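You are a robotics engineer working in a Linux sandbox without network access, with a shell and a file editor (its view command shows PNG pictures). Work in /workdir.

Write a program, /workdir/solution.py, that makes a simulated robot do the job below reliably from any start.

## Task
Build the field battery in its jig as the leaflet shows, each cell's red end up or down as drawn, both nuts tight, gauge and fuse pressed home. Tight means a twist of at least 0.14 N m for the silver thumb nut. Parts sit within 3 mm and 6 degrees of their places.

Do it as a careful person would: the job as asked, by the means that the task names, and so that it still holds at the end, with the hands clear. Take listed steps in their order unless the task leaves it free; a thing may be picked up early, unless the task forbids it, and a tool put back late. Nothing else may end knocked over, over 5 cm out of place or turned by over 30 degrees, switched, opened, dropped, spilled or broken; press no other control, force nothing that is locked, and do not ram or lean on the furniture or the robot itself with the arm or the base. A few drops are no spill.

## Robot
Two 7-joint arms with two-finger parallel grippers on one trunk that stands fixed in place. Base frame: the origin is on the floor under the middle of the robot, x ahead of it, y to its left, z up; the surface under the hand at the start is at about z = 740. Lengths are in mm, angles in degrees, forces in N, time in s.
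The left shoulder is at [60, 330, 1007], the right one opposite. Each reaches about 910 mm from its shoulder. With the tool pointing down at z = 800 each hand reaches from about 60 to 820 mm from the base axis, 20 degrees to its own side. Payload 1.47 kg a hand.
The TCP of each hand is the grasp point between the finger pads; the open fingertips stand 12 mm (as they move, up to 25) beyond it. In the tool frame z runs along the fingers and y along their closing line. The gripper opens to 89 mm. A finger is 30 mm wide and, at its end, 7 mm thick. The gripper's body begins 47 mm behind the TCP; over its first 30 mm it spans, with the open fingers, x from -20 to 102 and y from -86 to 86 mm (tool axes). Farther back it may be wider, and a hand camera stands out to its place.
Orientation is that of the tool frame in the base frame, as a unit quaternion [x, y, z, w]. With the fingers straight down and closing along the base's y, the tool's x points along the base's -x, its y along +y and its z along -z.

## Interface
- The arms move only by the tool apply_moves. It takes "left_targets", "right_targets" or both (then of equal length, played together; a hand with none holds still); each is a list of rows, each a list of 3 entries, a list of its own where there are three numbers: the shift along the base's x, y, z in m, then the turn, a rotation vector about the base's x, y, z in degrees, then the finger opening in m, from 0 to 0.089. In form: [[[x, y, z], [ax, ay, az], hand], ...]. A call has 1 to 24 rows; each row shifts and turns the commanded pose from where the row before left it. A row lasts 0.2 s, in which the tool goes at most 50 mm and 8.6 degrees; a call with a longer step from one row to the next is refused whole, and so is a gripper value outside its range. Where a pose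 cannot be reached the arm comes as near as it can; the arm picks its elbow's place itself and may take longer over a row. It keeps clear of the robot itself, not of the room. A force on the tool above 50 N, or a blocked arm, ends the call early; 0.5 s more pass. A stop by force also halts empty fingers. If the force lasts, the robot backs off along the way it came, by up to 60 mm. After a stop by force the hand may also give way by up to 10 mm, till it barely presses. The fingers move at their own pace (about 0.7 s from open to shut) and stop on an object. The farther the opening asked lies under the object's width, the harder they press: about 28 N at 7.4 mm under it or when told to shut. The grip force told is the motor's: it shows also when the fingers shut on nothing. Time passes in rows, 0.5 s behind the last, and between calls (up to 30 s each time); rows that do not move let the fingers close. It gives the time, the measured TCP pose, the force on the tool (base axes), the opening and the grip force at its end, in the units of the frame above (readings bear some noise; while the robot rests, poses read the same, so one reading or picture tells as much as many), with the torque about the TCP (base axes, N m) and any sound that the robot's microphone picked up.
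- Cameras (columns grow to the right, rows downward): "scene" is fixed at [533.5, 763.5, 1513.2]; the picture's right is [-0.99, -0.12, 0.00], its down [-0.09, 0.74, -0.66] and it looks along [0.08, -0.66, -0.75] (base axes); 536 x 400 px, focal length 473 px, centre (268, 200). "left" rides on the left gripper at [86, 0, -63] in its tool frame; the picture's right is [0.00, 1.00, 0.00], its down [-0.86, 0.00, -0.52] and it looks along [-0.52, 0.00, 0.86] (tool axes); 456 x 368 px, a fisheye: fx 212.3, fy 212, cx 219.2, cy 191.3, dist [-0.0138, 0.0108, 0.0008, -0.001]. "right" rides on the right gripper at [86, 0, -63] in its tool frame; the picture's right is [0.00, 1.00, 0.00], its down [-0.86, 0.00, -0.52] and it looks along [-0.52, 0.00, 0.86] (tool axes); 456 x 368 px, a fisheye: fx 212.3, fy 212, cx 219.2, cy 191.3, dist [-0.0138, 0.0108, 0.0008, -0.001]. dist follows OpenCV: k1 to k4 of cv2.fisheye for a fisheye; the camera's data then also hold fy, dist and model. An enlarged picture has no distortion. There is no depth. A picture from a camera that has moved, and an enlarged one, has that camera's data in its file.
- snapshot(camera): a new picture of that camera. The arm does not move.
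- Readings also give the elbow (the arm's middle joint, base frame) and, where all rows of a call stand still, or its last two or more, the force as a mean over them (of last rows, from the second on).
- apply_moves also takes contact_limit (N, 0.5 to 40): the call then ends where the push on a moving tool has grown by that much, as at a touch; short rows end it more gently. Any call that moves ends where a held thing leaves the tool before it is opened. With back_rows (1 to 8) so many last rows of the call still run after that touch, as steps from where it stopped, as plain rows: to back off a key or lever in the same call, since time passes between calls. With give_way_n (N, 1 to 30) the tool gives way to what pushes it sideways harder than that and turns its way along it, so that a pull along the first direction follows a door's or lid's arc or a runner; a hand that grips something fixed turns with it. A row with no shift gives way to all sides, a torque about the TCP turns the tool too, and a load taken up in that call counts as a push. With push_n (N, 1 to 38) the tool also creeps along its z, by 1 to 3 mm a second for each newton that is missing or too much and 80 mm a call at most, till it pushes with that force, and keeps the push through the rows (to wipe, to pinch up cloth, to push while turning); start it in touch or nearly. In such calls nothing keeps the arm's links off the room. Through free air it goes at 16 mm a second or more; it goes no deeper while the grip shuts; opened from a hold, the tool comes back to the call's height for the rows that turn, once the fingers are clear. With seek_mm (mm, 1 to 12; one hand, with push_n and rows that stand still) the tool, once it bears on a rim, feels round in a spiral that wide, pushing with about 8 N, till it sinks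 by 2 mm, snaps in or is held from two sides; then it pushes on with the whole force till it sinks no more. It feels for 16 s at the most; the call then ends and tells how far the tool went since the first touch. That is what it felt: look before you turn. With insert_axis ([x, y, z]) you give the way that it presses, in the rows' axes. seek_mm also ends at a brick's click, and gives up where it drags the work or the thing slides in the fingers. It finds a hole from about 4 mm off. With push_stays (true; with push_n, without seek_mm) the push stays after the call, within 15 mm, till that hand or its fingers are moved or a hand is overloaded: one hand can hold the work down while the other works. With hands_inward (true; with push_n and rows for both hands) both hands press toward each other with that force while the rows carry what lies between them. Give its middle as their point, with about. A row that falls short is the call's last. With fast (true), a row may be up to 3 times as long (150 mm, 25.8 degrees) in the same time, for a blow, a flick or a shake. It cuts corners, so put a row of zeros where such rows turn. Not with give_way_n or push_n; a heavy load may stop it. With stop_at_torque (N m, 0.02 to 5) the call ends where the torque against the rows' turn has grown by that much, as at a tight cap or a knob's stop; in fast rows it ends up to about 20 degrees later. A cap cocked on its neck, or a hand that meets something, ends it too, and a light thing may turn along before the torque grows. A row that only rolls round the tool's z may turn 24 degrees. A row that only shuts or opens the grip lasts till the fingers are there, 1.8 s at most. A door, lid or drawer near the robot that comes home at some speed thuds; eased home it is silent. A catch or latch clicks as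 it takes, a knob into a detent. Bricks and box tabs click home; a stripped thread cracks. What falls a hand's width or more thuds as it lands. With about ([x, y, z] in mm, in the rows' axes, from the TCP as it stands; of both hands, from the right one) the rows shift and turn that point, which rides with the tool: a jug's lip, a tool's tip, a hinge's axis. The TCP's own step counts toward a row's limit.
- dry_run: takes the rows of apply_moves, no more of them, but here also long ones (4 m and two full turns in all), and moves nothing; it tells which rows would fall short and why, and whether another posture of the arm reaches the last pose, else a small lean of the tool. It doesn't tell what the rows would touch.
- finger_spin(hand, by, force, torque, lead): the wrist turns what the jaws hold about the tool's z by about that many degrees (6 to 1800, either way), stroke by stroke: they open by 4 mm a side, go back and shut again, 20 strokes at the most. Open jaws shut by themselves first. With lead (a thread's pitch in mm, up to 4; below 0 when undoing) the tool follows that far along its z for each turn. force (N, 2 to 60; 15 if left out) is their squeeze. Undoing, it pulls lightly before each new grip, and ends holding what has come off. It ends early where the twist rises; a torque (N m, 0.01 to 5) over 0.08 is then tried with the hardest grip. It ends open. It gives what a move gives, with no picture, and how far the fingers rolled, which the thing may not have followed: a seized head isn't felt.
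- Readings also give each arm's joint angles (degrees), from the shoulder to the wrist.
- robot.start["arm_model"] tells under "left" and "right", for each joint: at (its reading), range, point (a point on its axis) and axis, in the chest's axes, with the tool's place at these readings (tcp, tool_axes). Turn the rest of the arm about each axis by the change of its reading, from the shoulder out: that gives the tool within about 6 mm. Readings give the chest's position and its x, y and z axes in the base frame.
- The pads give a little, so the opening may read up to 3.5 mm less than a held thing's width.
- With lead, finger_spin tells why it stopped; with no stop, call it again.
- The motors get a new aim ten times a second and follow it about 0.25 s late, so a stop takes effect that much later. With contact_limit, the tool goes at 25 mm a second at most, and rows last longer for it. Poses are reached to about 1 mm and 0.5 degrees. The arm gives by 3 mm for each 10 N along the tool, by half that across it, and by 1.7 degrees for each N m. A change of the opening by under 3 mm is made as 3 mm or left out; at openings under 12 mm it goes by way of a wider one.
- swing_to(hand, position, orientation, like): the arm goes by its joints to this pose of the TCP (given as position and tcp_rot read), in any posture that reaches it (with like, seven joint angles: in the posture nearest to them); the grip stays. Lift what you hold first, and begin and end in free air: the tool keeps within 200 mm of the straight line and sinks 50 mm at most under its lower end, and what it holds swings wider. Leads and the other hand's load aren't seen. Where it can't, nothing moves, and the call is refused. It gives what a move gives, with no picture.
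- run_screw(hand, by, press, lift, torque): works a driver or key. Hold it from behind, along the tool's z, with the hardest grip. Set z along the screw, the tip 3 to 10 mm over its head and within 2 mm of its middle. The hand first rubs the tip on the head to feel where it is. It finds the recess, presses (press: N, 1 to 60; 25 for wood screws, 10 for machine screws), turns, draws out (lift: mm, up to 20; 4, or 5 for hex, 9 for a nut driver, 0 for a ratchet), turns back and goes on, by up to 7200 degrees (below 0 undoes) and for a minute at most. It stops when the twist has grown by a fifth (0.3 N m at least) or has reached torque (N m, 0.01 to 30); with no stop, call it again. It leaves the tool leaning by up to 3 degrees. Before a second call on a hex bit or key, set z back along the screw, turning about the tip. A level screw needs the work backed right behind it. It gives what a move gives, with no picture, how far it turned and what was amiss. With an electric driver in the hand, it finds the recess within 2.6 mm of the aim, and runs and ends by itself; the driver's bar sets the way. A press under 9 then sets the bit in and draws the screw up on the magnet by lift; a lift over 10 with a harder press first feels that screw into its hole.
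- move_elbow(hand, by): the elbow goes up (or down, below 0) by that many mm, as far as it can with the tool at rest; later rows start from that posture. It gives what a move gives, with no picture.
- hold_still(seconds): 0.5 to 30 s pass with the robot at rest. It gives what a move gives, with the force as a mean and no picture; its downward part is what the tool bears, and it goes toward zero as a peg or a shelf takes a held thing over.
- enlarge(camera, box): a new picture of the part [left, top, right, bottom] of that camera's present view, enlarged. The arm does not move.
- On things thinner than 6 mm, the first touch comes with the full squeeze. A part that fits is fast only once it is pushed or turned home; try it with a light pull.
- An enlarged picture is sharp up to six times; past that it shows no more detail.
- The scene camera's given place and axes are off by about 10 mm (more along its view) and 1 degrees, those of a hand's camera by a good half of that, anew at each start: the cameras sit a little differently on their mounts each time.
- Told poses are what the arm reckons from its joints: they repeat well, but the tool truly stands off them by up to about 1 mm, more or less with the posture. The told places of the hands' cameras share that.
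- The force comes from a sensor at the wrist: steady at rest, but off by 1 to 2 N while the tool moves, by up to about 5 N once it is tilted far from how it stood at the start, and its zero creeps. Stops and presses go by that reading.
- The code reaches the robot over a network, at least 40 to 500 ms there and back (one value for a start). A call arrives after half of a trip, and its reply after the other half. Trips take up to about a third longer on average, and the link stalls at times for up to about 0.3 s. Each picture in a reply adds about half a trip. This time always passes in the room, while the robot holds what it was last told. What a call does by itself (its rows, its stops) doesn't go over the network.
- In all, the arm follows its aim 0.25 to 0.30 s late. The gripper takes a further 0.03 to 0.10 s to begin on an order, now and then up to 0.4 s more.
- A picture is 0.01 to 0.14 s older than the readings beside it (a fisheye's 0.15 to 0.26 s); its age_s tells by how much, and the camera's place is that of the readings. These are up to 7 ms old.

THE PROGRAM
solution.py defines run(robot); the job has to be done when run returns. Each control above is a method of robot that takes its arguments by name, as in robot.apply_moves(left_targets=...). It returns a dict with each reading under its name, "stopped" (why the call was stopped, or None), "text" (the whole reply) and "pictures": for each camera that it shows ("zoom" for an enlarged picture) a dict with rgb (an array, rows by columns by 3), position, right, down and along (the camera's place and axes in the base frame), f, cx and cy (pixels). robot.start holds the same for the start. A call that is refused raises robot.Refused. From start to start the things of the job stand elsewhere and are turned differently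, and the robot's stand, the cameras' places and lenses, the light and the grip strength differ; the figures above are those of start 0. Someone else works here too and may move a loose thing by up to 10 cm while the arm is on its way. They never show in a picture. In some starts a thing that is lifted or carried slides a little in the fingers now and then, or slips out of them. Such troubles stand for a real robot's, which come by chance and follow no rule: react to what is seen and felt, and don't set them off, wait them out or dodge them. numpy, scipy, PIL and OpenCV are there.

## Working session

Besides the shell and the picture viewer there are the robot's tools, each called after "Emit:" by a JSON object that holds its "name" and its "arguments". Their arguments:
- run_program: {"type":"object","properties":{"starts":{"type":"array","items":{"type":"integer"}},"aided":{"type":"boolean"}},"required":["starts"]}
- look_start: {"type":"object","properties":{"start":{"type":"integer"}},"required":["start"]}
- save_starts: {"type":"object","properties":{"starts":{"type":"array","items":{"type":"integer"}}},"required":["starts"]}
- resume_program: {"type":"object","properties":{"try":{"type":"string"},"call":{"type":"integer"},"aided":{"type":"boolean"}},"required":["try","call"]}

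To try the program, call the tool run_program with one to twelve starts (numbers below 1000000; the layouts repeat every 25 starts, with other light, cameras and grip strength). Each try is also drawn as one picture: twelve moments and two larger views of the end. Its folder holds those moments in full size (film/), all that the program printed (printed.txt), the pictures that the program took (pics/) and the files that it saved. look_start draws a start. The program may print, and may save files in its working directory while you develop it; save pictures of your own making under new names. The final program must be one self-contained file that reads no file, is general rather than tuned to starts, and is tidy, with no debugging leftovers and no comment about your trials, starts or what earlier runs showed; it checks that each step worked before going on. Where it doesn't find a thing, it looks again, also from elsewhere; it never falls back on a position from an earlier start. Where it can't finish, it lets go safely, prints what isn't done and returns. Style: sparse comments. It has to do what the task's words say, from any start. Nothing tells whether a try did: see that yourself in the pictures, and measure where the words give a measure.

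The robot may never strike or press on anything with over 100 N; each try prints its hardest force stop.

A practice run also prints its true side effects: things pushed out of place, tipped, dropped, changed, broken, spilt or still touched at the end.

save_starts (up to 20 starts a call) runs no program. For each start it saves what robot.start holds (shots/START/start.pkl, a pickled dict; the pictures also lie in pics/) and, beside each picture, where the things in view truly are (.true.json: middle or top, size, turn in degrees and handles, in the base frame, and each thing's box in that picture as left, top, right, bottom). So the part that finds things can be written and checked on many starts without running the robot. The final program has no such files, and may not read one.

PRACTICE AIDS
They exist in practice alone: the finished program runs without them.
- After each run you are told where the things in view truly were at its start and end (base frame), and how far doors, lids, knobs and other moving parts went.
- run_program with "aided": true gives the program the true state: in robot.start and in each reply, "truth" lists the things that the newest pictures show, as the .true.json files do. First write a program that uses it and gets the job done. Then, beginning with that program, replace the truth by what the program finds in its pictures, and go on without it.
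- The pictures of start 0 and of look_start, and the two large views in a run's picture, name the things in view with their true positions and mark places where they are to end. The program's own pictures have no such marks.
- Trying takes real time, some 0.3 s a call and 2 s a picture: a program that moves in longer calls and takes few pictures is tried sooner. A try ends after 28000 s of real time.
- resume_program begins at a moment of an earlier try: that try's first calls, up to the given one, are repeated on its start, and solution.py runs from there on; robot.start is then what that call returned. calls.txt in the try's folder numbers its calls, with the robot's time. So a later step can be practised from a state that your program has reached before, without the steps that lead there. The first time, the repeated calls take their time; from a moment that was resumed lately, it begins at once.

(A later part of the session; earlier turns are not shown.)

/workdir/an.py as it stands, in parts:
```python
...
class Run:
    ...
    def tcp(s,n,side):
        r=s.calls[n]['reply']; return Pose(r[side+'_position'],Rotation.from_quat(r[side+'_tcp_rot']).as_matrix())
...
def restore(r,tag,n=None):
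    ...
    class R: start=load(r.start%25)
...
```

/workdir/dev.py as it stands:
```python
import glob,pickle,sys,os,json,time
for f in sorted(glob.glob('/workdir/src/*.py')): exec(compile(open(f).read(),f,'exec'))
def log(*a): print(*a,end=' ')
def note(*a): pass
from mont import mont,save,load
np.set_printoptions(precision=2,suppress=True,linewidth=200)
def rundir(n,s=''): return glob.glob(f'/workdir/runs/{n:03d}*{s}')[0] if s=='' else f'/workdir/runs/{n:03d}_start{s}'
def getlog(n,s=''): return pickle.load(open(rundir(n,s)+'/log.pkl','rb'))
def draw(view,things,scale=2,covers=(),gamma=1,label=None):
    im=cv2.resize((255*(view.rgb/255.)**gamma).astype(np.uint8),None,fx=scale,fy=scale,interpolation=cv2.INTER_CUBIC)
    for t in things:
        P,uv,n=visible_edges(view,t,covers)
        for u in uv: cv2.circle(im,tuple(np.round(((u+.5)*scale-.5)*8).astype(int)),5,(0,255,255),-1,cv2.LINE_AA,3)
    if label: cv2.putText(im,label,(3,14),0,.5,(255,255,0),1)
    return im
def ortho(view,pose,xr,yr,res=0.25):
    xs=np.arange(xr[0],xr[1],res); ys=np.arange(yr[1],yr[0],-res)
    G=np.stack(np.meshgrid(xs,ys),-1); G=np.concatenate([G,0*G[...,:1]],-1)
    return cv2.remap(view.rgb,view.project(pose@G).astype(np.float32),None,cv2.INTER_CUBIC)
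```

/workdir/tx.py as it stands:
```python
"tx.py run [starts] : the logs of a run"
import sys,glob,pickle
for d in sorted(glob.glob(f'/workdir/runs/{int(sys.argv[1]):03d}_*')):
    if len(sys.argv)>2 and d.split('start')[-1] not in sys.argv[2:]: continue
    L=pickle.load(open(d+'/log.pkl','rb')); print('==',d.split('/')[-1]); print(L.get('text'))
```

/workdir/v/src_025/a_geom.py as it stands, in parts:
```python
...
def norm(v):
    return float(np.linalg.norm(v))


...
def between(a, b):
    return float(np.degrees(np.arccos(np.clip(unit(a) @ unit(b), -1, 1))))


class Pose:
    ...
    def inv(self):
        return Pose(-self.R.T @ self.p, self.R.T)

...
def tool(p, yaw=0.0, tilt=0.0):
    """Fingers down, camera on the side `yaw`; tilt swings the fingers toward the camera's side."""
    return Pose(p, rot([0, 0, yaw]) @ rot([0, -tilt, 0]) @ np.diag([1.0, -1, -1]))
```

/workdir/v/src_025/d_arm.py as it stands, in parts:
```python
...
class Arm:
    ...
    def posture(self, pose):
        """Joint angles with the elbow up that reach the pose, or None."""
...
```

```bash
cd /workdir; python - <<'E' | cut -c1-250
from an import *
for s in (8,15,20,23):
    r=Run(25,s); print('==',s)
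    for sd in('left','right'):
        o=[];last=None
        for m in r.marks:
            if not m['tag'].startswith(('step','fast')): continue
            C=[c for c in r.calls.values() if (last or 0)<c['n']<=m['n'] and sd+'_targets' in c['args'] and 'reply' in c]; last=m['n']
            if len(C)<6: continue
            Q=np.array([c['reply'][sd+'_joint angles'] for c in C]); E=np.array([c['reply'][sd+'_elbow'] for c in C]); M=r.log['start']['arm_model'][sd]['range']; lo,hi=np.array(M).T
            mg=np.minimum(Q-lo,hi-Q); o.append(f"{m['tag'][4:]}:z{E[:,2].min():.0f},j{mg.min(0).argmin()+1}/{mg.min():.0f},s{abs(Q[:,5]).min():.0f}")
        print(sd,' '.join(o))
    print([ (c['n'],c['reply']['stopped'][:60]) for c in r.calls.values() if 'reply' in c and c['reply'].get('stopped') and 'blocked' in c['reply']['stopped']][:5])
r=Run(25,23); print(r.calls[903]['reply']['text'][:500]); print(r.calls[835]['reply']['text'][:500])
E
```

```text
== 8
left 1:z1154,j3/18,s14 2:z1154,j2/67,s33 4:z1157,j4/44,s0 6:z1153,j4/56,s14 7:z1228,j4/38,s46 8:z996,j1/16,s12 14:z1124,j3/20,s34 15:z1097,j3/25,s27 ened:z1077,j3/25,s57
right 1:z1157,j4/15,s20 3:z1163,j2/70,s44 5:z1146,j2/66,s37 7:z1049,j4/42,s50 8:z1063,j4/44,s44 9:z1170,j2/71,s30 10:z1158,j4/31,s0 11:z1158,j4/45,s28 12:z1164,j4/29,s24 13:z1159,j4/60,s26 ened:z1184,j4/51,s64 16:z1151,j4/55,s42 17:z1142,j7/22,s50
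[]
== 15
left 1:z1170,j3/14,s7 2:z1172,j2/71,s26 4:z1159,j2/68,s18 5:z1089,j2/50,s2 6:z1165,j2/69,s22 7:z997,j1/16,s14 8:z1034,j1/29,s19 10:z1108,j2/53,s45 14:z1171,j4/40,s6 15:z1103,j2/55,s25 ened:z1094,j4/46,s71 16:z1163,j4/50,s16 17:z1159,j4/65,s51
right 1:z1142,j1/14,s22 3:z1174,j2/72,s24 7:z1077,j4/50,s53 8:z896,j1/-0,s20 9:z1072,j1/8,s45 11:z1111,j1/1,s30 12:z1089,j1/12,s60 13:z1080,j1/5,s35 ened:z1112,j1/2,s73 16:z1033,j1/2,s54 17:z1010,j1/-1,s52
[]
== 20
left 1:z1172,j3/16,s12 2:z1176,j2/72,s23 3:z1146,j4/37,s2 4:z1154,j2/67,s34 6:z1170,j4/66,s19 7:z910,j2/9,s20 8:z1067,j1/26,s25 10:z1170,j3/22,s27 11:z1121,j3/23,s36 14:z1151,j4/65,s42 15:z1135,j2/63,s17 ened:z1103,j4/45,s37 17:z919,j2/12,s40
right 1:z1145,j4/18,s1 5:z1123,j2/58,s28 7:z1108,j2/54,s38 8:z1185,j4/33,s46 9:z1151,j2/67,s26 12:z1152,j4/25,s17 13:z1146,j4/51,s20 ened:z1141,j4/50,s68 16:z1110,j2/52,s54 17:z1125,j1/25,s60
[]
== 23
left 1:z1173,j3/18,s12 2:z1177,j2/72,s28 4:z1162,j2/69,s26 6:z1175,j4/55,s14 7:z1001,j2/31,s23 8:z1202,j4/36,s51 10:z1111,j3/35,s41 11:z1061,j2/41,s37 14:z1141,j3/34,s31 15:z1123,j3/21,s13 ened:z1080,j1/29,s74 17:z875,j2/-1,s11
right 1:z1147,j4/17,s5 3:z1166,j2/70,s29 5:z1100,j2/53,s25 8:z1054,j2/43,s49 9:z1129,j2/60,s27 12:z1167,j4/44,s23 13:z1148,j4/52,s15 ened:z1152,j4/50,s67 16:z1132,j7/52,s48 17:z1067,j1/21,s5
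[(903, 'stopped in row 3 (left hand): the arm was blocked (hand on s'), (904, 'stopped in row 3 (left hand): the arm was blocked (hand on s'), (906, 'stopped in row 4 (left hand): the arm was blocked (hand on s'), (909, 'stopped in row 2 (left hand):
t: 1696.9
left_position: [692.1, 20.5, 865.8]
left_tcp_rot: [0.693, -0.078, 0.712, 0.085]
left_wrist_force: [-2.3, -0.4, 2.1]
left_mean force: [0.25, 0.1, 5.81]
left_moment: [0.08, 0.06, 0.11]
left_gripper_width: 19.1
left_grasp_force: 27.5
left_joint angles: [-115.5, -75.6, 138.2, 100.7, 34.8, -60.7, 28.3]
left_elbow: [218.1, 80.0, 1041.8]
right_position: [248.6, -599.2, 1049.5]
right_tcp_rot: [0.906, -0.424, 0.0, -0.001]
right_wrist_force: [0.2, 1.3, 0.3]
right_mean force: [0.08, 1.36, 0.09]
r
t: 1596.0
left_position: [691.7, 17.8, 928.9]
left_tcp_rot: [0.71, -0.07, 0.697, 0.074]
left_wrist_force: [0.0, -0.4, 0.8]
left_moment: [0.05, 0.09, 0.06]
left_gripper_width: 19.1
left_grasp_force: 28.0
left_joint angles: [-85.2, -115.9, 86.3, 99.6, 174.6, 16.3, -58.2]
left_elbow: [89.9, 61.8, 882.0]
left hand out of reach, approached as far as the arm can: row 1 (row 1: joint 2, 5 at its end (1 is at the shoulder); short by 43.0 mm and 3.0 degrees)
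right_position: [248.7, -599.1, 1049.5]
right_
```

```bash
cd /workdir; python tx.py 25 15 | grep -E "pick (lid|frame)|@2[4-9][0-9]|@30" | sed -E 's/( t-?[0-9.]+( m[0-9.]+)?){7}.*( m[0-9.]+ a[0-9.]+)/ taps.. /' | cut -c1-330; python - <<'E'
from an import *
r=Run(25,15)
# lid pose (truth) against the tool, over time
for n,v in r.V.items():
    if 420<n<480 or 690<n<730:
        T=[u for u in r.calls[n]['reply'].get('truth',[]) if u['name']=='pack lid']
        if T: t=Pose(*v['tcp']); print(n,v['side'],v['width'],T[0]['centre'],T[0]['yaw'],T[0]['tilt'],T[0]['foot_top_z'],(t.inv@T[0]['centre']).round(1),round(between(t.R[:,2],-Z),1))
E
```

```text
pick cell left 4.1 tilt 50 @243 s0.93/1.0 s0.82/0.8 s0.68/0.6 s0.69/0.7 m1.07 h0.91 h0.93 h0.85 m1.05 a0.79 m0.98 a0.63 in -4.5 end 3.5 m1.05 a0.76 m0.96 a0.61 in -3.6 end 3.4 m1.06 a0.77 m0.97 a0.65 in -4.4 end 3.6 
TROUBLE the cell does not go into its place @301 put down m1.00 end 2.7 
pick cell right 3.9 tilt 10 @309 s0.81/0.6 s0.69/0.6 s0.68/0.5 s0.73/0.4 m1.04 a0.81 m1.02 a0.68 in -4.0 end 0.6 truth 331 
pick frame right 3.1 tilt 20 @333 s0.96/0.9 s0.88/1.0 s0.79/1.0 s0.76/1.0 m0.98 a0.89 t-0.1 t2.5 m0.98 t2.3 m0.97 t-0.0 end -0.5 truth 364 
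pick lid right 5.8 tilt 20 @438 s0.93/0.2 s0.84/0.5 s0.85/0.6 s0.87/0.7 m1.02 a0.75 taps..  t2.2 m0.85 t2.5 m0.89 t3.1 m0.88 t1.6 m0.86 t2.0 m0.89 t2.5 m0.86 t1.8 m0.85 t1.5 m0.88 t2.9 m0.85 t2.1 m0.85 t2.3 m0.86 t3.1 m0.86 t3.2 m0.86 t2.9 m0.87 t2.7 m0.87 t2.7 m0.86 t3.1 m0.85 t2.6 m0.85 t3.3 m0.87 
pick lid right 5.7 tilt 20 @702 s0.95/0.1 s0.83/0.7 s0.81/0.8 s0.83/0.9 m1.02 a0.76 taps..  t2.3 m0.87 t1.6 m0.88 t3.3 m0.88 t3.2 m0.89 t3.0 m0.86 t1.5 m0.87 t3.5 m0.86 t2.0 m0.85 t2.9 m0.87 t2.5 m0.88 t2.8 m0.90 t3.2 m0.85 t3.3 m0.85 t3.5 m0.89 t3.4 m0.85 t2.3 m0.86 t2.2 m0.86 t2.0 m0.85 t2.8 m0.86 
pick lid right 5.7 tilt 20 @965 s0.95/0.1 s0.87/0.6 s0.84/0.8 s0.86/0.9 m0.98 a0.76 t0.1 t1.8 m0.96 t2.8 m0.93 t1.2 m0.93 t0.1 end 8.0 m1.02 a0.73 taps..  t3.1 m0.89 t3.5 m0.88 t3.3 m0.84 t1.3 m0.83 t3.3 m0.87 t3.0 m0.85 t1.8 m0.86 t3.2 m0.87 t3.6 m0.85 t3.3 m0.83 t2.0 m0.84 t3.1 m0.85 t2.7 m0.85 t3.0 m0.86 t3.4 m0.85 t1.6 m0.83
pick lid right 5.7 tilt 20 @1169 s0.94/0.2 s0.89/0.7 s0.85/0.8 s0.84/0.8 m1.05 a0.76 t-0.1 t0.3 end 6.7 m1.05 a0.73 taps..  t3.1 m0.95 t3.4 m0.96 t3.7 m0.96 t3.4 m0.93 t2.7 m0.94 t2.2 m0.95 t3.6 m0.96 t3.0 m0.94 t2.4 m0.95 t2.2 m0.93 t2.7 m0.93 t3.1 m0.93 t3.6 m0.93 t3.2 m0.95 t3.2 m0.94 t2.3 m0.94 t2.9 m0.94 t2.9 m0.94 t2.4 m0.
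pick lid right 5.7 tilt 20 @1361 s0.98/0.1 s0.86/0.7 s0.86/0.7 s0.85/0.9 m1.00 a0.76 t2.4 m0.97 t3.5 m0.97 t3.2 m0.96 t2.8 m0.99 t1.4 m1.00 t1.7 m1.01 t3.2 m1.02 t3.4 m1.01 t2.0 m0.99 t3.0 m1.00 t2.4 m0.97 t3.7 m0.94 t3.3 m0.96 t2.6 m0.91 t1.9 m0.93 t0.5 t4.5 m0.94 t-3.7 end 0.8 truth 1448 
421 right 66.8 [487.0, 21.0, 749.0] -109.0 0 [740.0, 758.0] [181.1 -92.8  56.6] 10.2
426 right 52.1 [487.0, 21.0, 749.0] -109.0 0 [740.0, 758.0] [181.7 -91.4  53.7] 10.2
430 right 52.1 [487.0, 21.0, 749.0] -109.0 0 [740.0, 758.0] [  22.5 -222.8  154.8] 10.0
432 right 52.1 [487.0, 21.0, 749.0] -109.0 0 [740.0, 758.0] [  30.8 -222.8  110.6] 10.0
436 right 52.1 [487.0, 21.0, 749.0] -109.0 0 [740.0, 758.0] [  33.1 -224.6  101. ] 10.0
440 right 60.1 [487.0, 21.0, 749.0] -109.0 0 [740.0, 758.0] [-50.6  -1.1 138.4] 20.2
442 right 60.1 [487.0, 21.0, 749.0] -109.0 0 [740.0, 758.0] [-8.8  1.2 31.9] 20.2
444 right 60.1 [487.0, 21.0, 749.0] -109.0 0 [740.0, 758.0] [-5.7  0.8 21.2] 20.2
449 right 44.3 [486.0, 21.0, 749.0] -109.0 0 [740.0, 758.0] [-7.2 -0.2 17.4] 19.7
453 right 44.1 [626.0, -39.0, 878.0] -103.0 0 [869.0, 888.0] [-6.2  0.2 18. ] 19.8
458 right 44.1 [707.0, -24.0, 861.0] -104.0 2 [849.0, 874.0] [-6.9 -0.1 18.2] 17.1
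462 right 44.1 [707.0, -24.0, 860.0] -104.0 1 [849.0, 872.0] [-6.8 -0.4 18.4] 17.4
466 right 44.1 [708.0, -24.0, 860.0] -104.0 2 [849.0, 872.0] [-7.  -0.  18.5] 17.3
470 right 44.1 [708.0, -24.0, 860.0] -104.0 1 [849.0, 872.0] [-7.3  0.2 18.6] 17.2
474 right 44.1 [708.0, -22.0, 862.0] -104.0 1 [851.0, 874.0] [-6.9  0.  18.4] 17.2
478 right 44.1 [707.0, -22.0, 862.0] -104.0 1 [852.0, 873.0] [-6.4 -0.3 18.8] 17.8
692 right 44.1 [707.0, -25.0, 861.0] -104.0 0 [852.0, 870.0] [-7.3 -0.2 18.4] 17.5
697 right 44.1 [507.0, 4.0, 878.0] -135.0 2 [866.0, 890.0] [-6.5 -0.5 18.2] 19.4
704 right 61.1 [507.0, 4.0, 749.0] -135.0 0 [740.0, 758.0] [-50.9   0.9 138.1] 19.8
706 right 61.1 [507.0, 4.0, 749.0] -135.0 0 [740.0, 758.0] [-10.3  -0.4  31.3] 20.4
708 right 61.1 [507.0, 4.0, 749.0] -135.0 0 [740.0, 758.0] [-5.4  0.9 21.2] 20.5
713 right 44.1 [506.0, 4.0, 749.0] -135.0 0 [740.0, 758.0] [-4.6 -0.2 18.2] 19.9
717 right 44.1 [627.0, -37.0, 878.0] -103.0 0 [868.0, 887.0] [-4.  -0.  18.2] 20.0
722 right 44.1 [709.0, -20.0, 861.0] -104.0 2 [848.0, 874.0] [-4.   0.  19.4] 17.4
726 right 44.1 [709.0, -21.0, 861.0] -104.0 2 [848.0, 873.0] [-4.2 -0.3 18.8] 17.5
```

```bash
cd /workdir; python - <<'E' | cut -c1-250
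from an import *
for s in (15,20):
    r=Run(25,s); b=restore(r,'survey')
    for a in b.arms:
        sd=a.side; P=np.array([250,a.sign*600,1050]); print(s,sd,'liked',a.posture(tool(P,a.sign*50)).round(), a.posture(tool([290,a.sign*650,1000],a.sign*54,-10)).round())
        print('  ',*[np.round(c['reply'][sd+'_joint angles'][:3]).astype(int).tolist() for c in r.calls.values() if sd+'_targets' in c['args'] and 'reply' in c and norm(c['reply'][sd+'_position']-P)<5][:14])
r=Run(25,15)
for c in r.calls.values():
    if 250<c['n']<312 and 'right_targets' in c['args'] and len(c['args']['right_targets'])>9: R=c['reply']; t=r.tcp(c['n'],'right'); print(c['n'],t.p.round(),round(between(t.R[:,2],-Z)),np.round(R['right_joint angles']).astype(int),np.round(R['right_elbow']))
E
grep -c . /dev/null; for s in 5 6 7 8 11 15 20 21 23; do python tx.py 25 $s | grep -o "m[0-9.]* >[0-9.]*\( SLID [^]]*] [^]]*]\)\?" | head -5 | tr '\n' ';'; echo; done
```

```text
15 right liked [-55. -29.  -0. 131.  -0.  79.  -5.] [-54.  -7.  -0. 118.  -0.  79.  -0.]
   [36, -70, -48] [-19, -34, -27] [-19, -34, -27] [-32, -31, -18] [-9, -37, -34] [26, -60, -49] [28, -62, -49] [28, -61, -49] [26, -60, -49] [37, -71, -48] [62, -94, -38] [62, -94, -38]
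15 left liked [-55. -29.   0. 131.   0.  79.  -5.] [-54.  -7.   0. 118.  -0.  79.  -0.]
   [-21, -33, -26] [-65, -30, 8] [-53, -29, -1] [-159, 55, 132] [-146, 68, 132] [-73, -30, 14] [-68, -30, 10] [-62, -29, 5] [-64, -30, 7] [-40, -30, -12] [-40, -30, -12] [-39, -30, -12] [-39, -30, -12]
20 right liked [-55. -29.  -0. 131.  -0.  79.  -5.] [-54.  -7.  -0. 118.  -0.  79.  -0.]
   [-31, -31, -18] [-52, -29, -3] [-52, -29, -3] [-92, -34, 28] [-92, -34, 28] [-69, -30, 11] [-37, -30, -14] [-85, -32, 23] [-63, -29, 6] [-60, -29, 4] [-62, -29, 6] [-150, 64, 131]
20 left liked [-55. -29.   0. 131.   0.  79.  -5.] [-54.  -7.   0. 118.  -0.  79.  -0.]
   [-22, -33, -25] [-61, -29, 4] [-46, -30, -7] [-46, -30, -7] [-159, 55, 132] [-149, 65, 131] [-87, -32, 24] [-87, -32, 24] [-52, -29, -2] [-20, -34, -26] [-20, -33, -26] [-20, -33, -27] [-41, -30, -11] [-41, -30, -11]
260 [ 527. -120.  989.] 99 [ 102 -109  -95  154    2  -20  -80] [ 169. -588.  906.]
273 [676. -71. 932.] 10 [ 175  -43 -134   75  -39   68   57] [ 290. -312. 1196.]
303 [ 434. -123.  933.] 10 [106 -41 -69 136 -47  59  34] [ 157. -486. 1241.]
0






m0.77 >0.90;
m0.79 >0.93 SLID [-0.1  0.1 -0.5] [ 0. -5. -0.];m0.74 >0.99 SLID [-0.2  0.3 -2.1] [ 0. -3. -0.];
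```

```bash
cd /workdir && ls && wc -l src/*.py && cat mk.sh sub.py hook.py probe.py && cat src/a_geom.py src/b_view.py
```

```text
an.py
both.sh
dev.py
ds.py
geofit.py
hook.py
lib0.py
mk.sh
mont.py
pics
probe.py
probe2.py
probe3.py
resume.py
runs
shots
show.py
solution.py
src
start0
sub.py
t.py
t1.py
t10.py
t11.py
t12.py
t13.py
t14.py
t15.py
t16.py
t17.py
t18.py
t19.py
t2.py
t3.py
t4.py
t5.py
t6.py
t7.py
t8.py
t9.py
tab.py
tr.py
tx.py
v
   78 src/a_geom.py
  227 src/b_view.py
  167 src/c_parts.py
  212 src/d_arm.py
  268 src/e_find.py
  192 src/f_plan.py
  185 src/g_bench.py
  159 src/h_hand.py
   96 src/i_nuts.py
  224 src/j_job.py
 1808 total
#!/bin/bash
cd /workdir; cat src/*.py "$@" > solution.py
A,B,P,D,E,F,G,H='src/a_geom.py src/b_view.py src/c_parts.py src/d_arm.py src/e_find.py src/f_plan.py src/g_bench.py src/h_hand.py'.split(); I,J='src/i_nuts.py','src/j_job.py'
def sub(f,a,b):
    s=open(f).read(); assert s.count(a)==1,(f,s.count(a),a); open(f,'w').write(s.replace(a,b))
def cut(f,a,b,new):
    "replace from the start of a up to the start of b"
    s=open(f).read(); i=s.index(a); j=s.index(b,i+1) if b else len(s); open(f,'w').write(s[:i]+new+s[j:])


import pickle as _pk, time as _time
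LOG=dict(views=[],fits=[],calls=[],marks=[]); _N=[0]; _T0=_time.time()
def _P(p): return (p.p.copy(),p.R.copy())
def _TH(t): return (t.kind.name,)+_P(t.pose)
_call=Link.call
def _hcall(self,name,**a):
    _N[0]+=1
    try: r=_call(self,name,**a)
    except Trouble as e:
        LOG['calls'].append(dict(n=_N[0],name=name,args=a,refused=str(e))); raise
    LOG['calls'].append(dict(n=_N[0],name=name,args=a,reply={k:v for k,v in r.items() if k not in('pictures','arm_model')})); return r
Link.call=_hcall
_view=Arm.view
def _hview(self,pic):
    v=_view(self,pic)
    if pic is not self.lens:
        v.n=_N[0]; LOG['views'].append(dict(n=v.n,side=self.side,pic={k:x for k,x in pic.items() if k!='rgb'},tcp=_P(self.pose),width=self.width,mount=self.mount.copy()))
    return v
Arm.view=_hview
_settle=settle; _QUIET=[0]
def settle(views,thing,*a,**k):
    b=_TH(thing); r=_settle(views,thing,*a,**k)
    if not _QUIET[0]:
        cov=k.get('covers',a[2] if len(a)>2 else ())
        LOG['fits'].append(dict(at=_N[0],views=[v.n for v in views],before=b,after=_TH(thing),covers=[_TH(c) for c in cov if c is not thing],slack=a[0] if a else k.get('slack')))
    return r
_find=find
def find(*a,**k):
    _QUIET[0]+=1
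    try: return _find(*a,**k)
    finally: _QUIET[0]-=1
def log(*a):
    LOG['text']=LOG.get('text','')+' '.join(str(x) for x in a)+' '
    if a and str(a[0]).startswith('\n'): LOG['text']+=f'@{_N[0]} '
def note(tag,job=None,**k):
    st=None if job is None or job.frame is None else dict(frame=_P(job.frame),fixed=[_TH(t) for t in job.fixed],loose=[_TH(t) for t in job.loose],built=[_TH(t) for t in job.built],fastened=job.fastened,lost=job.lost and _TH(job.lost),arms=[dict(mount=a.mount.copy(),opening=a.opening,load=a.load and dict(kind=a.load.kind.name,hold=_P(a.load.hold),shown=_P(a.load.shown),width=a.load.width,fit=a.load.fit)) for a in job.arms])
    LOG['marks'].append(dict(n=_N[0],tag=tag,state=st,wall=_time.time()-_T0,**k)); dump()
def dump(): _pk.dump(LOG,open('log.pkl','wb'))
_RES=None
def begin(robot):
    if _RES is None:
        LOG['start']={k:v for k,v in robot.start.items() if k!='pictures'}; LOG['lens']={s:{k:v for k,v in robot.start['pictures'][s].items() if k!='rgb'} for s in('left','right')}
        return Job(robot),0
    S=_RES['start']; LOG['start']={k:v for k,v in S.items() if k!='pictures'}; LOG['lens']={s:dict(p) for s,p in S['pictures'].items()}
    for p in S['pictures'].values(): p['rgb']=np.zeros((368,456,3),np.uint8)
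    class R:
        start=S
        def __getattr__(s,n): return getattr(robot,n)
    b=Job(R()); b.link.state=_RES['last']; st=_RES['mark']['state']; _N[0]=_RES['mark']['n']
    K={k.name:k for k in list(globals().values()) if isinstance(k,Kind)}
    b.frame=Pose(*st['frame']); b.fixed,b.loose,b.built=([Thing(K[t[0]],Pose(t[1],t[2])) for t in st[k]] for k in('fixed','loose','built')); b.jig,b.leaflet=b.fixed[:2]
    for a,s in zip(b.arms,st['arms']):
        a.mount[:]=s['mount']; a.opening=s['opening']; a.aim=a.pose; L=s['load']
        if L: a.load=Load.__new__(Load); a.load.__dict__.update(arm=a,kind=K[L['kind']],hold=Pose(*L['hold']),shown=Pose(*L['shown']),width=L['width'],fit=L['fit'])
    b.fastened=st.get('fastened',len(b.built)>=15)
    note('survey',b); return b,len(b.built)
def run(robot):
    b,k=begin(robot)
    try:
        if b.jig is None: b.survey(); note('survey',b)
        b.build(); print('DONE')
    except Trouble as e: print('GAVE UP at',len(b.built),e); log('\nGAVE UP',e); note('end',b)
    except Exception:
        import traceback; log('\n',traceback.format_exc()); note('end',b); print('CRASH',traceback.format_exc()[-300:]); return
    try: b.withdraw()
    finally: dump()
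from functools import cache, cached_property

import cv2
import numpy as np
from scipy.optimize import least_squares
from scipy.spatial.transform import Rotation

X, Y, Z = np.eye(3)


# ---------------------------------------------------------------- geometry

def rot(v):
    return Rotation.from_rotvec(np.radians(v)).as_matrix()


def rotvec(R):
    return np.degrees(Rotation.from_matrix(R).as_rotvec())


def unit(v):
    v = np.asarray(v, float)
    return v / np.maximum(np.linalg.norm(v, axis=-1, keepdims=True), 1e-9)


def norm(v):
    return float(np.linalg.norm(v))


def wrap(angle, period=360):
    return (angle + period / 2) % period - period / 2


def azimuth(v):
    return float(np.degrees(np.arctan2(v[1], v[0])))


def between(a, b):
    return float(np.degrees(np.arccos(np.clip(unit(a) @ unit(b), -1, 1))))


class Pose:
    def __init__(self, p=(0, 0, 0), R=None):
        self.p = np.array(p, float)
        self.R = np.eye(3) if R is None else np.array(R, float)

    def __matmul__(self, other):
        if isinstance(other, Pose):
            return Pose(self.p + self.R @ other.p, self.R @ other.R)
        return np.asarray(other, float) @ self.R.T + self.p

    @property
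    def inv(self):
        return Pose(-self.R.T @ self.p, self.R.T)

    @property
    def yaw(self):
        return azimuth(self.R[:, 0])

    def shifted(self, d):
        return Pose(self.p + d, self.R)

    def nudged(self, v):
        """Moved by six numbers (mm, degrees) in its own axes."""
        return self @ Pose(v[:3], rot(v[3:6]))

    def __repr__(self):
        return f"{np.round(self.p, 1).tolist()} {np.round(rotvec(self.R), 1).tolist()}"


def flat(x, y, z, yaw=0.0):
    return Pose([x, y, z], rot([0, 0, yaw]))


def tool(p, yaw=0.0, tilt=0.0):
    """Fingers down, camera on the side `yaw`; tilt swings the fingers toward the camera's side."""
    return Pose(p, rot([0, 0, yaw]) @ rot([0, -tilt, 0]) @ np.diag([1.0, -1, -1]))


# ---------------------------------------------------------------- pictures

HUES = {"red": (0, 11, 0.5), "orange": (21, 8, 0.55), "yellow": (49, 9, 0.5), "green": (130, 24, 0.22),
        "teal": (175, 16, 0.3), "blue": (220, 16, 0.3), "pink": (347, 10, 0.22)}


class View:
    """A picture with its camera. `mount` is the camera's own correction to its told place."""

    def __init__(self, pic, told, mount, fingers):
        self.rgb, self.told = pic["rgb"], told
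        self.f = np.array([pic["f"], pic.get("fy", pic["f"])], float)
        self.c = np.array([pic["cx"], pic["cy"]], float) - 0.5
        self.dist = pic["dist"] if pic.get("model") == "fisheye" else None
        self.mount, self.fingers = mount, fingers
        self.grey = np.full(3, 110.0)

    @property
    def pose(self):
        return self.told.nudged(self.mount)

    @cached_property
    def tone(self):
        return cv2.GaussianBlur(np.log(self.rgb.astype(np.float32) + 25), (0, 0), 0.7)

    @cached_property
    def colours(self):
        """How well each pixel fits each colour (0 to 1), judged against the table's grey."""
        rgb = cv2.GaussianBlur(self.rgb.astype(np.float32), (0, 0), 0.8) / self.grey.astype(np.float32)
        hue, sat, val = cv2.split(cv2.cvtColor(rgb, cv2.COLOR_RGB2HSV))

        def above(x, a, b):
            return np.clip((x - a) / (b - a), 0, 1).astype(np.float32)

        maps = {name: above(abs(wrap(hue - h)), spread + 4, spread - 2) * above(sat, s - 0.06, s + 0.06) * above(val, 0.12, 0.22)
                for name, (h, spread, s) in HUES.items()}
        maps["cell"] = np.maximum(maps["red"], maps["teal"])
        maps["grey"] = above(sat, 0.3, 0.15)
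        maps["black"] = above(val, 1.3, 0.4) * above(sat * val, 0.25, 0.15)
        maps["bright"] = above(val, 1.0, 1.5) * above(sat, 0.35, 0.2)
        return maps

    def bend(self, th):
        return 1 + sum(k * th ** (2 * i + 2) for i, k in enumerate(self.dist))

    def project(self, points, pose=None):
        q = (pose or self.pose).inv @ points
        if self.dist is None:
            return self.c + self.f * q[..., :2] / np.maximum(q[..., 2:], 1e-3)
        r = np.maximum(np.linalg.norm(q[..., :2], axis=-1, keepdims=True), 1e-9)
        th = np.arctan2(r, q[..., 2:])
        return self.c + self.f * q[..., :2] * th * self.bend(th) / r

    def ray(self, uv):
        xy = (np.asarray(uv, float) - self.c) / self.f
        z = np.ones(xy.shape[:-1] + (1,))
        if self.dist is not None:
            th = r = np.maximum(np.linalg.norm(xy, axis=-1, keepdims=True), 1e-9)
            for _ in range(5):
                th = r / self.bend(th)
            xy, z = xy * np.sin(th) / r, np.cos(th)
        return unit(np.concatenate([xy, z], -1) @ self.pose.R.T)

    def at_height(self, uv, z):
        d, eye = self.ray(uv), self.pose.p
        return eye + d * (z - eye[2]) / np.minimum(d[..., 2:], -1e-3)

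    def inside(self, uv, margin=2):
        h, w = self.rgb.shape[:2]
        return np.all((uv >= margin) & (uv <= np.array([w, h]) - 1 - margin), -1)

    def unhidden(self, points, covers=()):
        eye, free = self.pose.p, np.ones(len(points), bool)
        for cover in [*covers, *self.fingers]:
            if free.any():
                back = cover.pose.inv
                free[free] = ~cover.kind.shape.hides(back @ points[free], back @ eye)
        return free

    def uncovered(self, covers):
        """A map that is 0 where the covers or the fingers fill the picture."""
        free = np.ones(self.rgb.shape[:2], np.uint8)
        for cover in [*covers, *self.fingers]:
            for solid in cover.kind.shape.solids:
                points = cover.pose @ solid
                points = points[(self.pose.inv @ points)[:, 2] > 15]
                if len(points) > 2:
                    cv2.fillConvexPoly(free, cv2.convexHull(self.project(points).clip(-9999, 9999).astype(np.int32)), 0)
        return free

    def sample(self, image, uv):
        uv = np.asarray(uv, np.float32)
        n = uv.size // 2
        grid = np.resize(uv.reshape(-1, 2), (n // 1024 + 1, 1024, 2))
        out = cv2.remap(image, grid, None, cv2.INTER_LINEAR, borderMode=cv2.BORDER_REPLICATE)
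        return out.reshape((-1,) + image.shape[2:])[:n].reshape(uv.shape[:-1] + image.shape[2:])


class Shape:
    """Edges to look for, and the boxes and upright tubes that hide them."""

    def __init__(self, step=2.0):
        self.step = step
        self.points, self.tangents = np.zeros((0, 3)), np.zeros((0, 3))
        self.boxes, self.tubes, self.barrels = [], [], []

    def add(self, points, tangents):
        self.points = np.r_[self.points, points]
        self.tangents = np.r_[self.tangents, np.broadcast_to(tangents, np.shape(points))]
        return self

    def line(self, a, b):
        a, b = np.array(a, float), np.array(b, float)
        n = max(1, int(norm(b - a) / self.step))
        return self.add(a + (b - a) * ((np.arange(n) + 0.9) / (n + 0.8))[:, None], unit(b - a))

    def rect(self, x, y, z, lx, ly):
        c = [[x + i * lx / 2, y + j * ly / 2, z] for i, j in ((1, 1), (-1, 1), (-1, -1), (1, -1))]
        for k in range(4):
            self.line(c[k - 1], c[k])
        return self

    def circle(self, x, y, z, r):
        n = max(12, int(2 * np.pi * r / self.step))
        a = np.arange(n) * 2 * np.pi / n
        return self.add(np.c_[x + r * np.cos(a), y + r * np.sin(a), z + 0 * a], np.c_[-np.sin(a), np.cos(a), 0 * a])

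    def solid(self, x, y, lx, ly, z0, z1):
        self.boxes.append(([x - lx / 2, y - ly / 2, z0], [x + lx / 2, y + ly / 2, z1]))
        return self

    def box(self, x, y, lx, ly, z0, z1, foot=True):
        self.rect(x, y, z1, lx, ly).solid(x, y, lx, ly, z0, z1)
        if foot:
            self.rect(x, y, z0, lx, ly)
        for i in (-0.5, 0.5):
            for j in (-0.5, 0.5):
                self.line([x + i * lx, y + j * ly, z0], [x + i * lx, y + j * ly, z1])
        return self

    def tube(self, x, y, r, z0, z1, bore=0.0, sides=True):
        self.tubes.append((x, y, r, z0, z1, bore))
        if sides:
            self.barrels.append((x, y, r, z0, z1))
        return self

    def edges(self, eye):
        """Edge points and tangents, with the outlines of round parts as seen from `eye`."""
        P, T = [self.points], [self.tangents]
        for x, y, r, z0, z1 in self.barrels:
            d = eye[:2] - [x, y]
            n = max(1, int((z1 - z0) / self.step))
            z = z0 + (z1 - z0) * (np.arange(n) + 0.9) / (n + 0.8)
            for sign in (-1, 1):
                a = np.arctan2(d[1], d[0]) + sign * np.arccos(min(1.0, r / max(norm(d), 1e-6)))
                P.append(np.c_[x + r * np.cos(a) + 0 * z, y + r * np.sin(a) + 0 * z, z])
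                T.append(np.tile(Z, (n, 1)))
        return np.concatenate(P), np.concatenate(T)

    @cached_property
    def solids(self):
        """Points spread over each solid part."""
        def span(a, b):
            return np.linspace(a, b, int((b - a) / max(5.0, 1.5 * self.step)) + 2)

        parts = [np.stack(np.meshgrid(*map(span, lo, hi)), -1).reshape(-1, 3) for lo, hi in self.boxes]
        for x, y, r, z0, z1, _ in self.tubes:
            a, z = np.meshgrid(np.arange(16) * np.pi / 8, span(z0, z1))
            parts.append(np.stack([x + r * np.cos(a), y + r * np.sin(a), z], -1).reshape(-1, 3))
        return parts

    def hides(self, P, eye, shrink=0.15):
        d = eye - P
        d = np.where(abs(d) < 1e-6, 1e-6, d)
        hidden = np.zeros(len(P), bool)
        for lo, hi in self.boxes:
            a, b = (np.array(lo) + shrink - P) / d, (np.array(hi) - shrink - P) / d
            hidden |= np.minimum(a, b).max(1).clip(0) < np.maximum(a, b).min(1).clip(None, 1)
        for x, y, r, z0, z1, bore in self.tubes:
            a, b = (z0 + shrink - P[:, 2]) / d[:, 2], (z1 - shrink - P[:, 2]) / d[:, 2]
            t0, t1 = np.minimum(a, b).clip(0), np.maximum(a, b).clip(None, 1)
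            o, e = P[:, :2] - [x, y], d[:, :2]
            tn = np.clip(-(o * e).sum(1) / (e * e).sum(1), t0, np.maximum(t0, t1))
            near, r0, r1 = (np.linalg.norm(o + e * t[:, None], axis=1) for t in (tn, t0, t1))
            hidden |= (t0 < t1) & (near < r - shrink) & (np.maximum(r0, r1) > bore + shrink * (bore > 0))
        return hidden


def visible_edges(view, thing, covers=()):
    """The thing's edge points that the view can see, with their pixels and picture normals."""
    cam, shape, pose = view.pose, thing.kind.shape, thing.pose
    eye = pose.inv @ cam.p
    P, T = shape.edges(eye)
    world = pose @ P
    uv = view.project(world, cam)
    along = view.project(pose @ (P + 0.1 * T), cam) - uv
    length = np.linalg.norm(along, axis=1)
    depth = (cam.inv @ world)[:, 2]
    ok = view.inside(uv, 3) & (depth > 20) & (length > 0.012 * view.f[0] / np.linalg.norm(world - cam.p, axis=1))
    ok[ok] = ~shape.hides(P[ok], eye)
    ok[ok] = view.unhidden(world[ok], [c for c in covers if c is not thing])
    along = unit(along[ok])
    return P[ok], uv[ok], np.c_[-along[:, 1], along[:, 0]]


def edge_profile(view, uv, normal, reach):
    """Edge strength along each normal, in half pixels from -reach to reach."""
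    s = np.arange(-2 * reach - 2, 2 * reach + 3) / 2
    side = np.c_[normal[:, 1], -normal[:, 0]]
    line = uv[:, None] + normal[:, None] * s[:, None]
    tone = sum(view.sample(view.tone, line + k * side[:, None]) for k in (-1.5, 0, 1.5)) / 3
    return s[1:-1], np.linalg.norm(tone[:, 2:] - tone[:, :-2], axis=-1)


def match_edges(view, uv, normal, reach, least=0.02):
    """Offset of the likeliest edge from each pixel, and a weight (0 where there is none)."""
    s, g = edge_profile(view, uv, normal, reach)
    mid = g[:, 1:-1]
    peak = (mid >= g[:, :-2]) & (mid > g[:, 2:]) & (mid > least)
    merit = np.where(peak, np.sqrt(mid) * np.exp(-0.5 * (s[1:-1] / (0.6 * reach)) ** 2), 0)
    k, i = merit.argmax(1), np.arange(len(uv))
    a, b, c = g[i, k], g[i, k + 1], g[i, k + 2]
    offset = s[k + 1] + 0.25 * (a - c) / np.minimum(a - 2 * b + c, -1e-6)
    found = merit[i, k] > 0
    return np.where(found, offset, 0), np.where(found, np.minimum(1, b / 0.1), 0)
```

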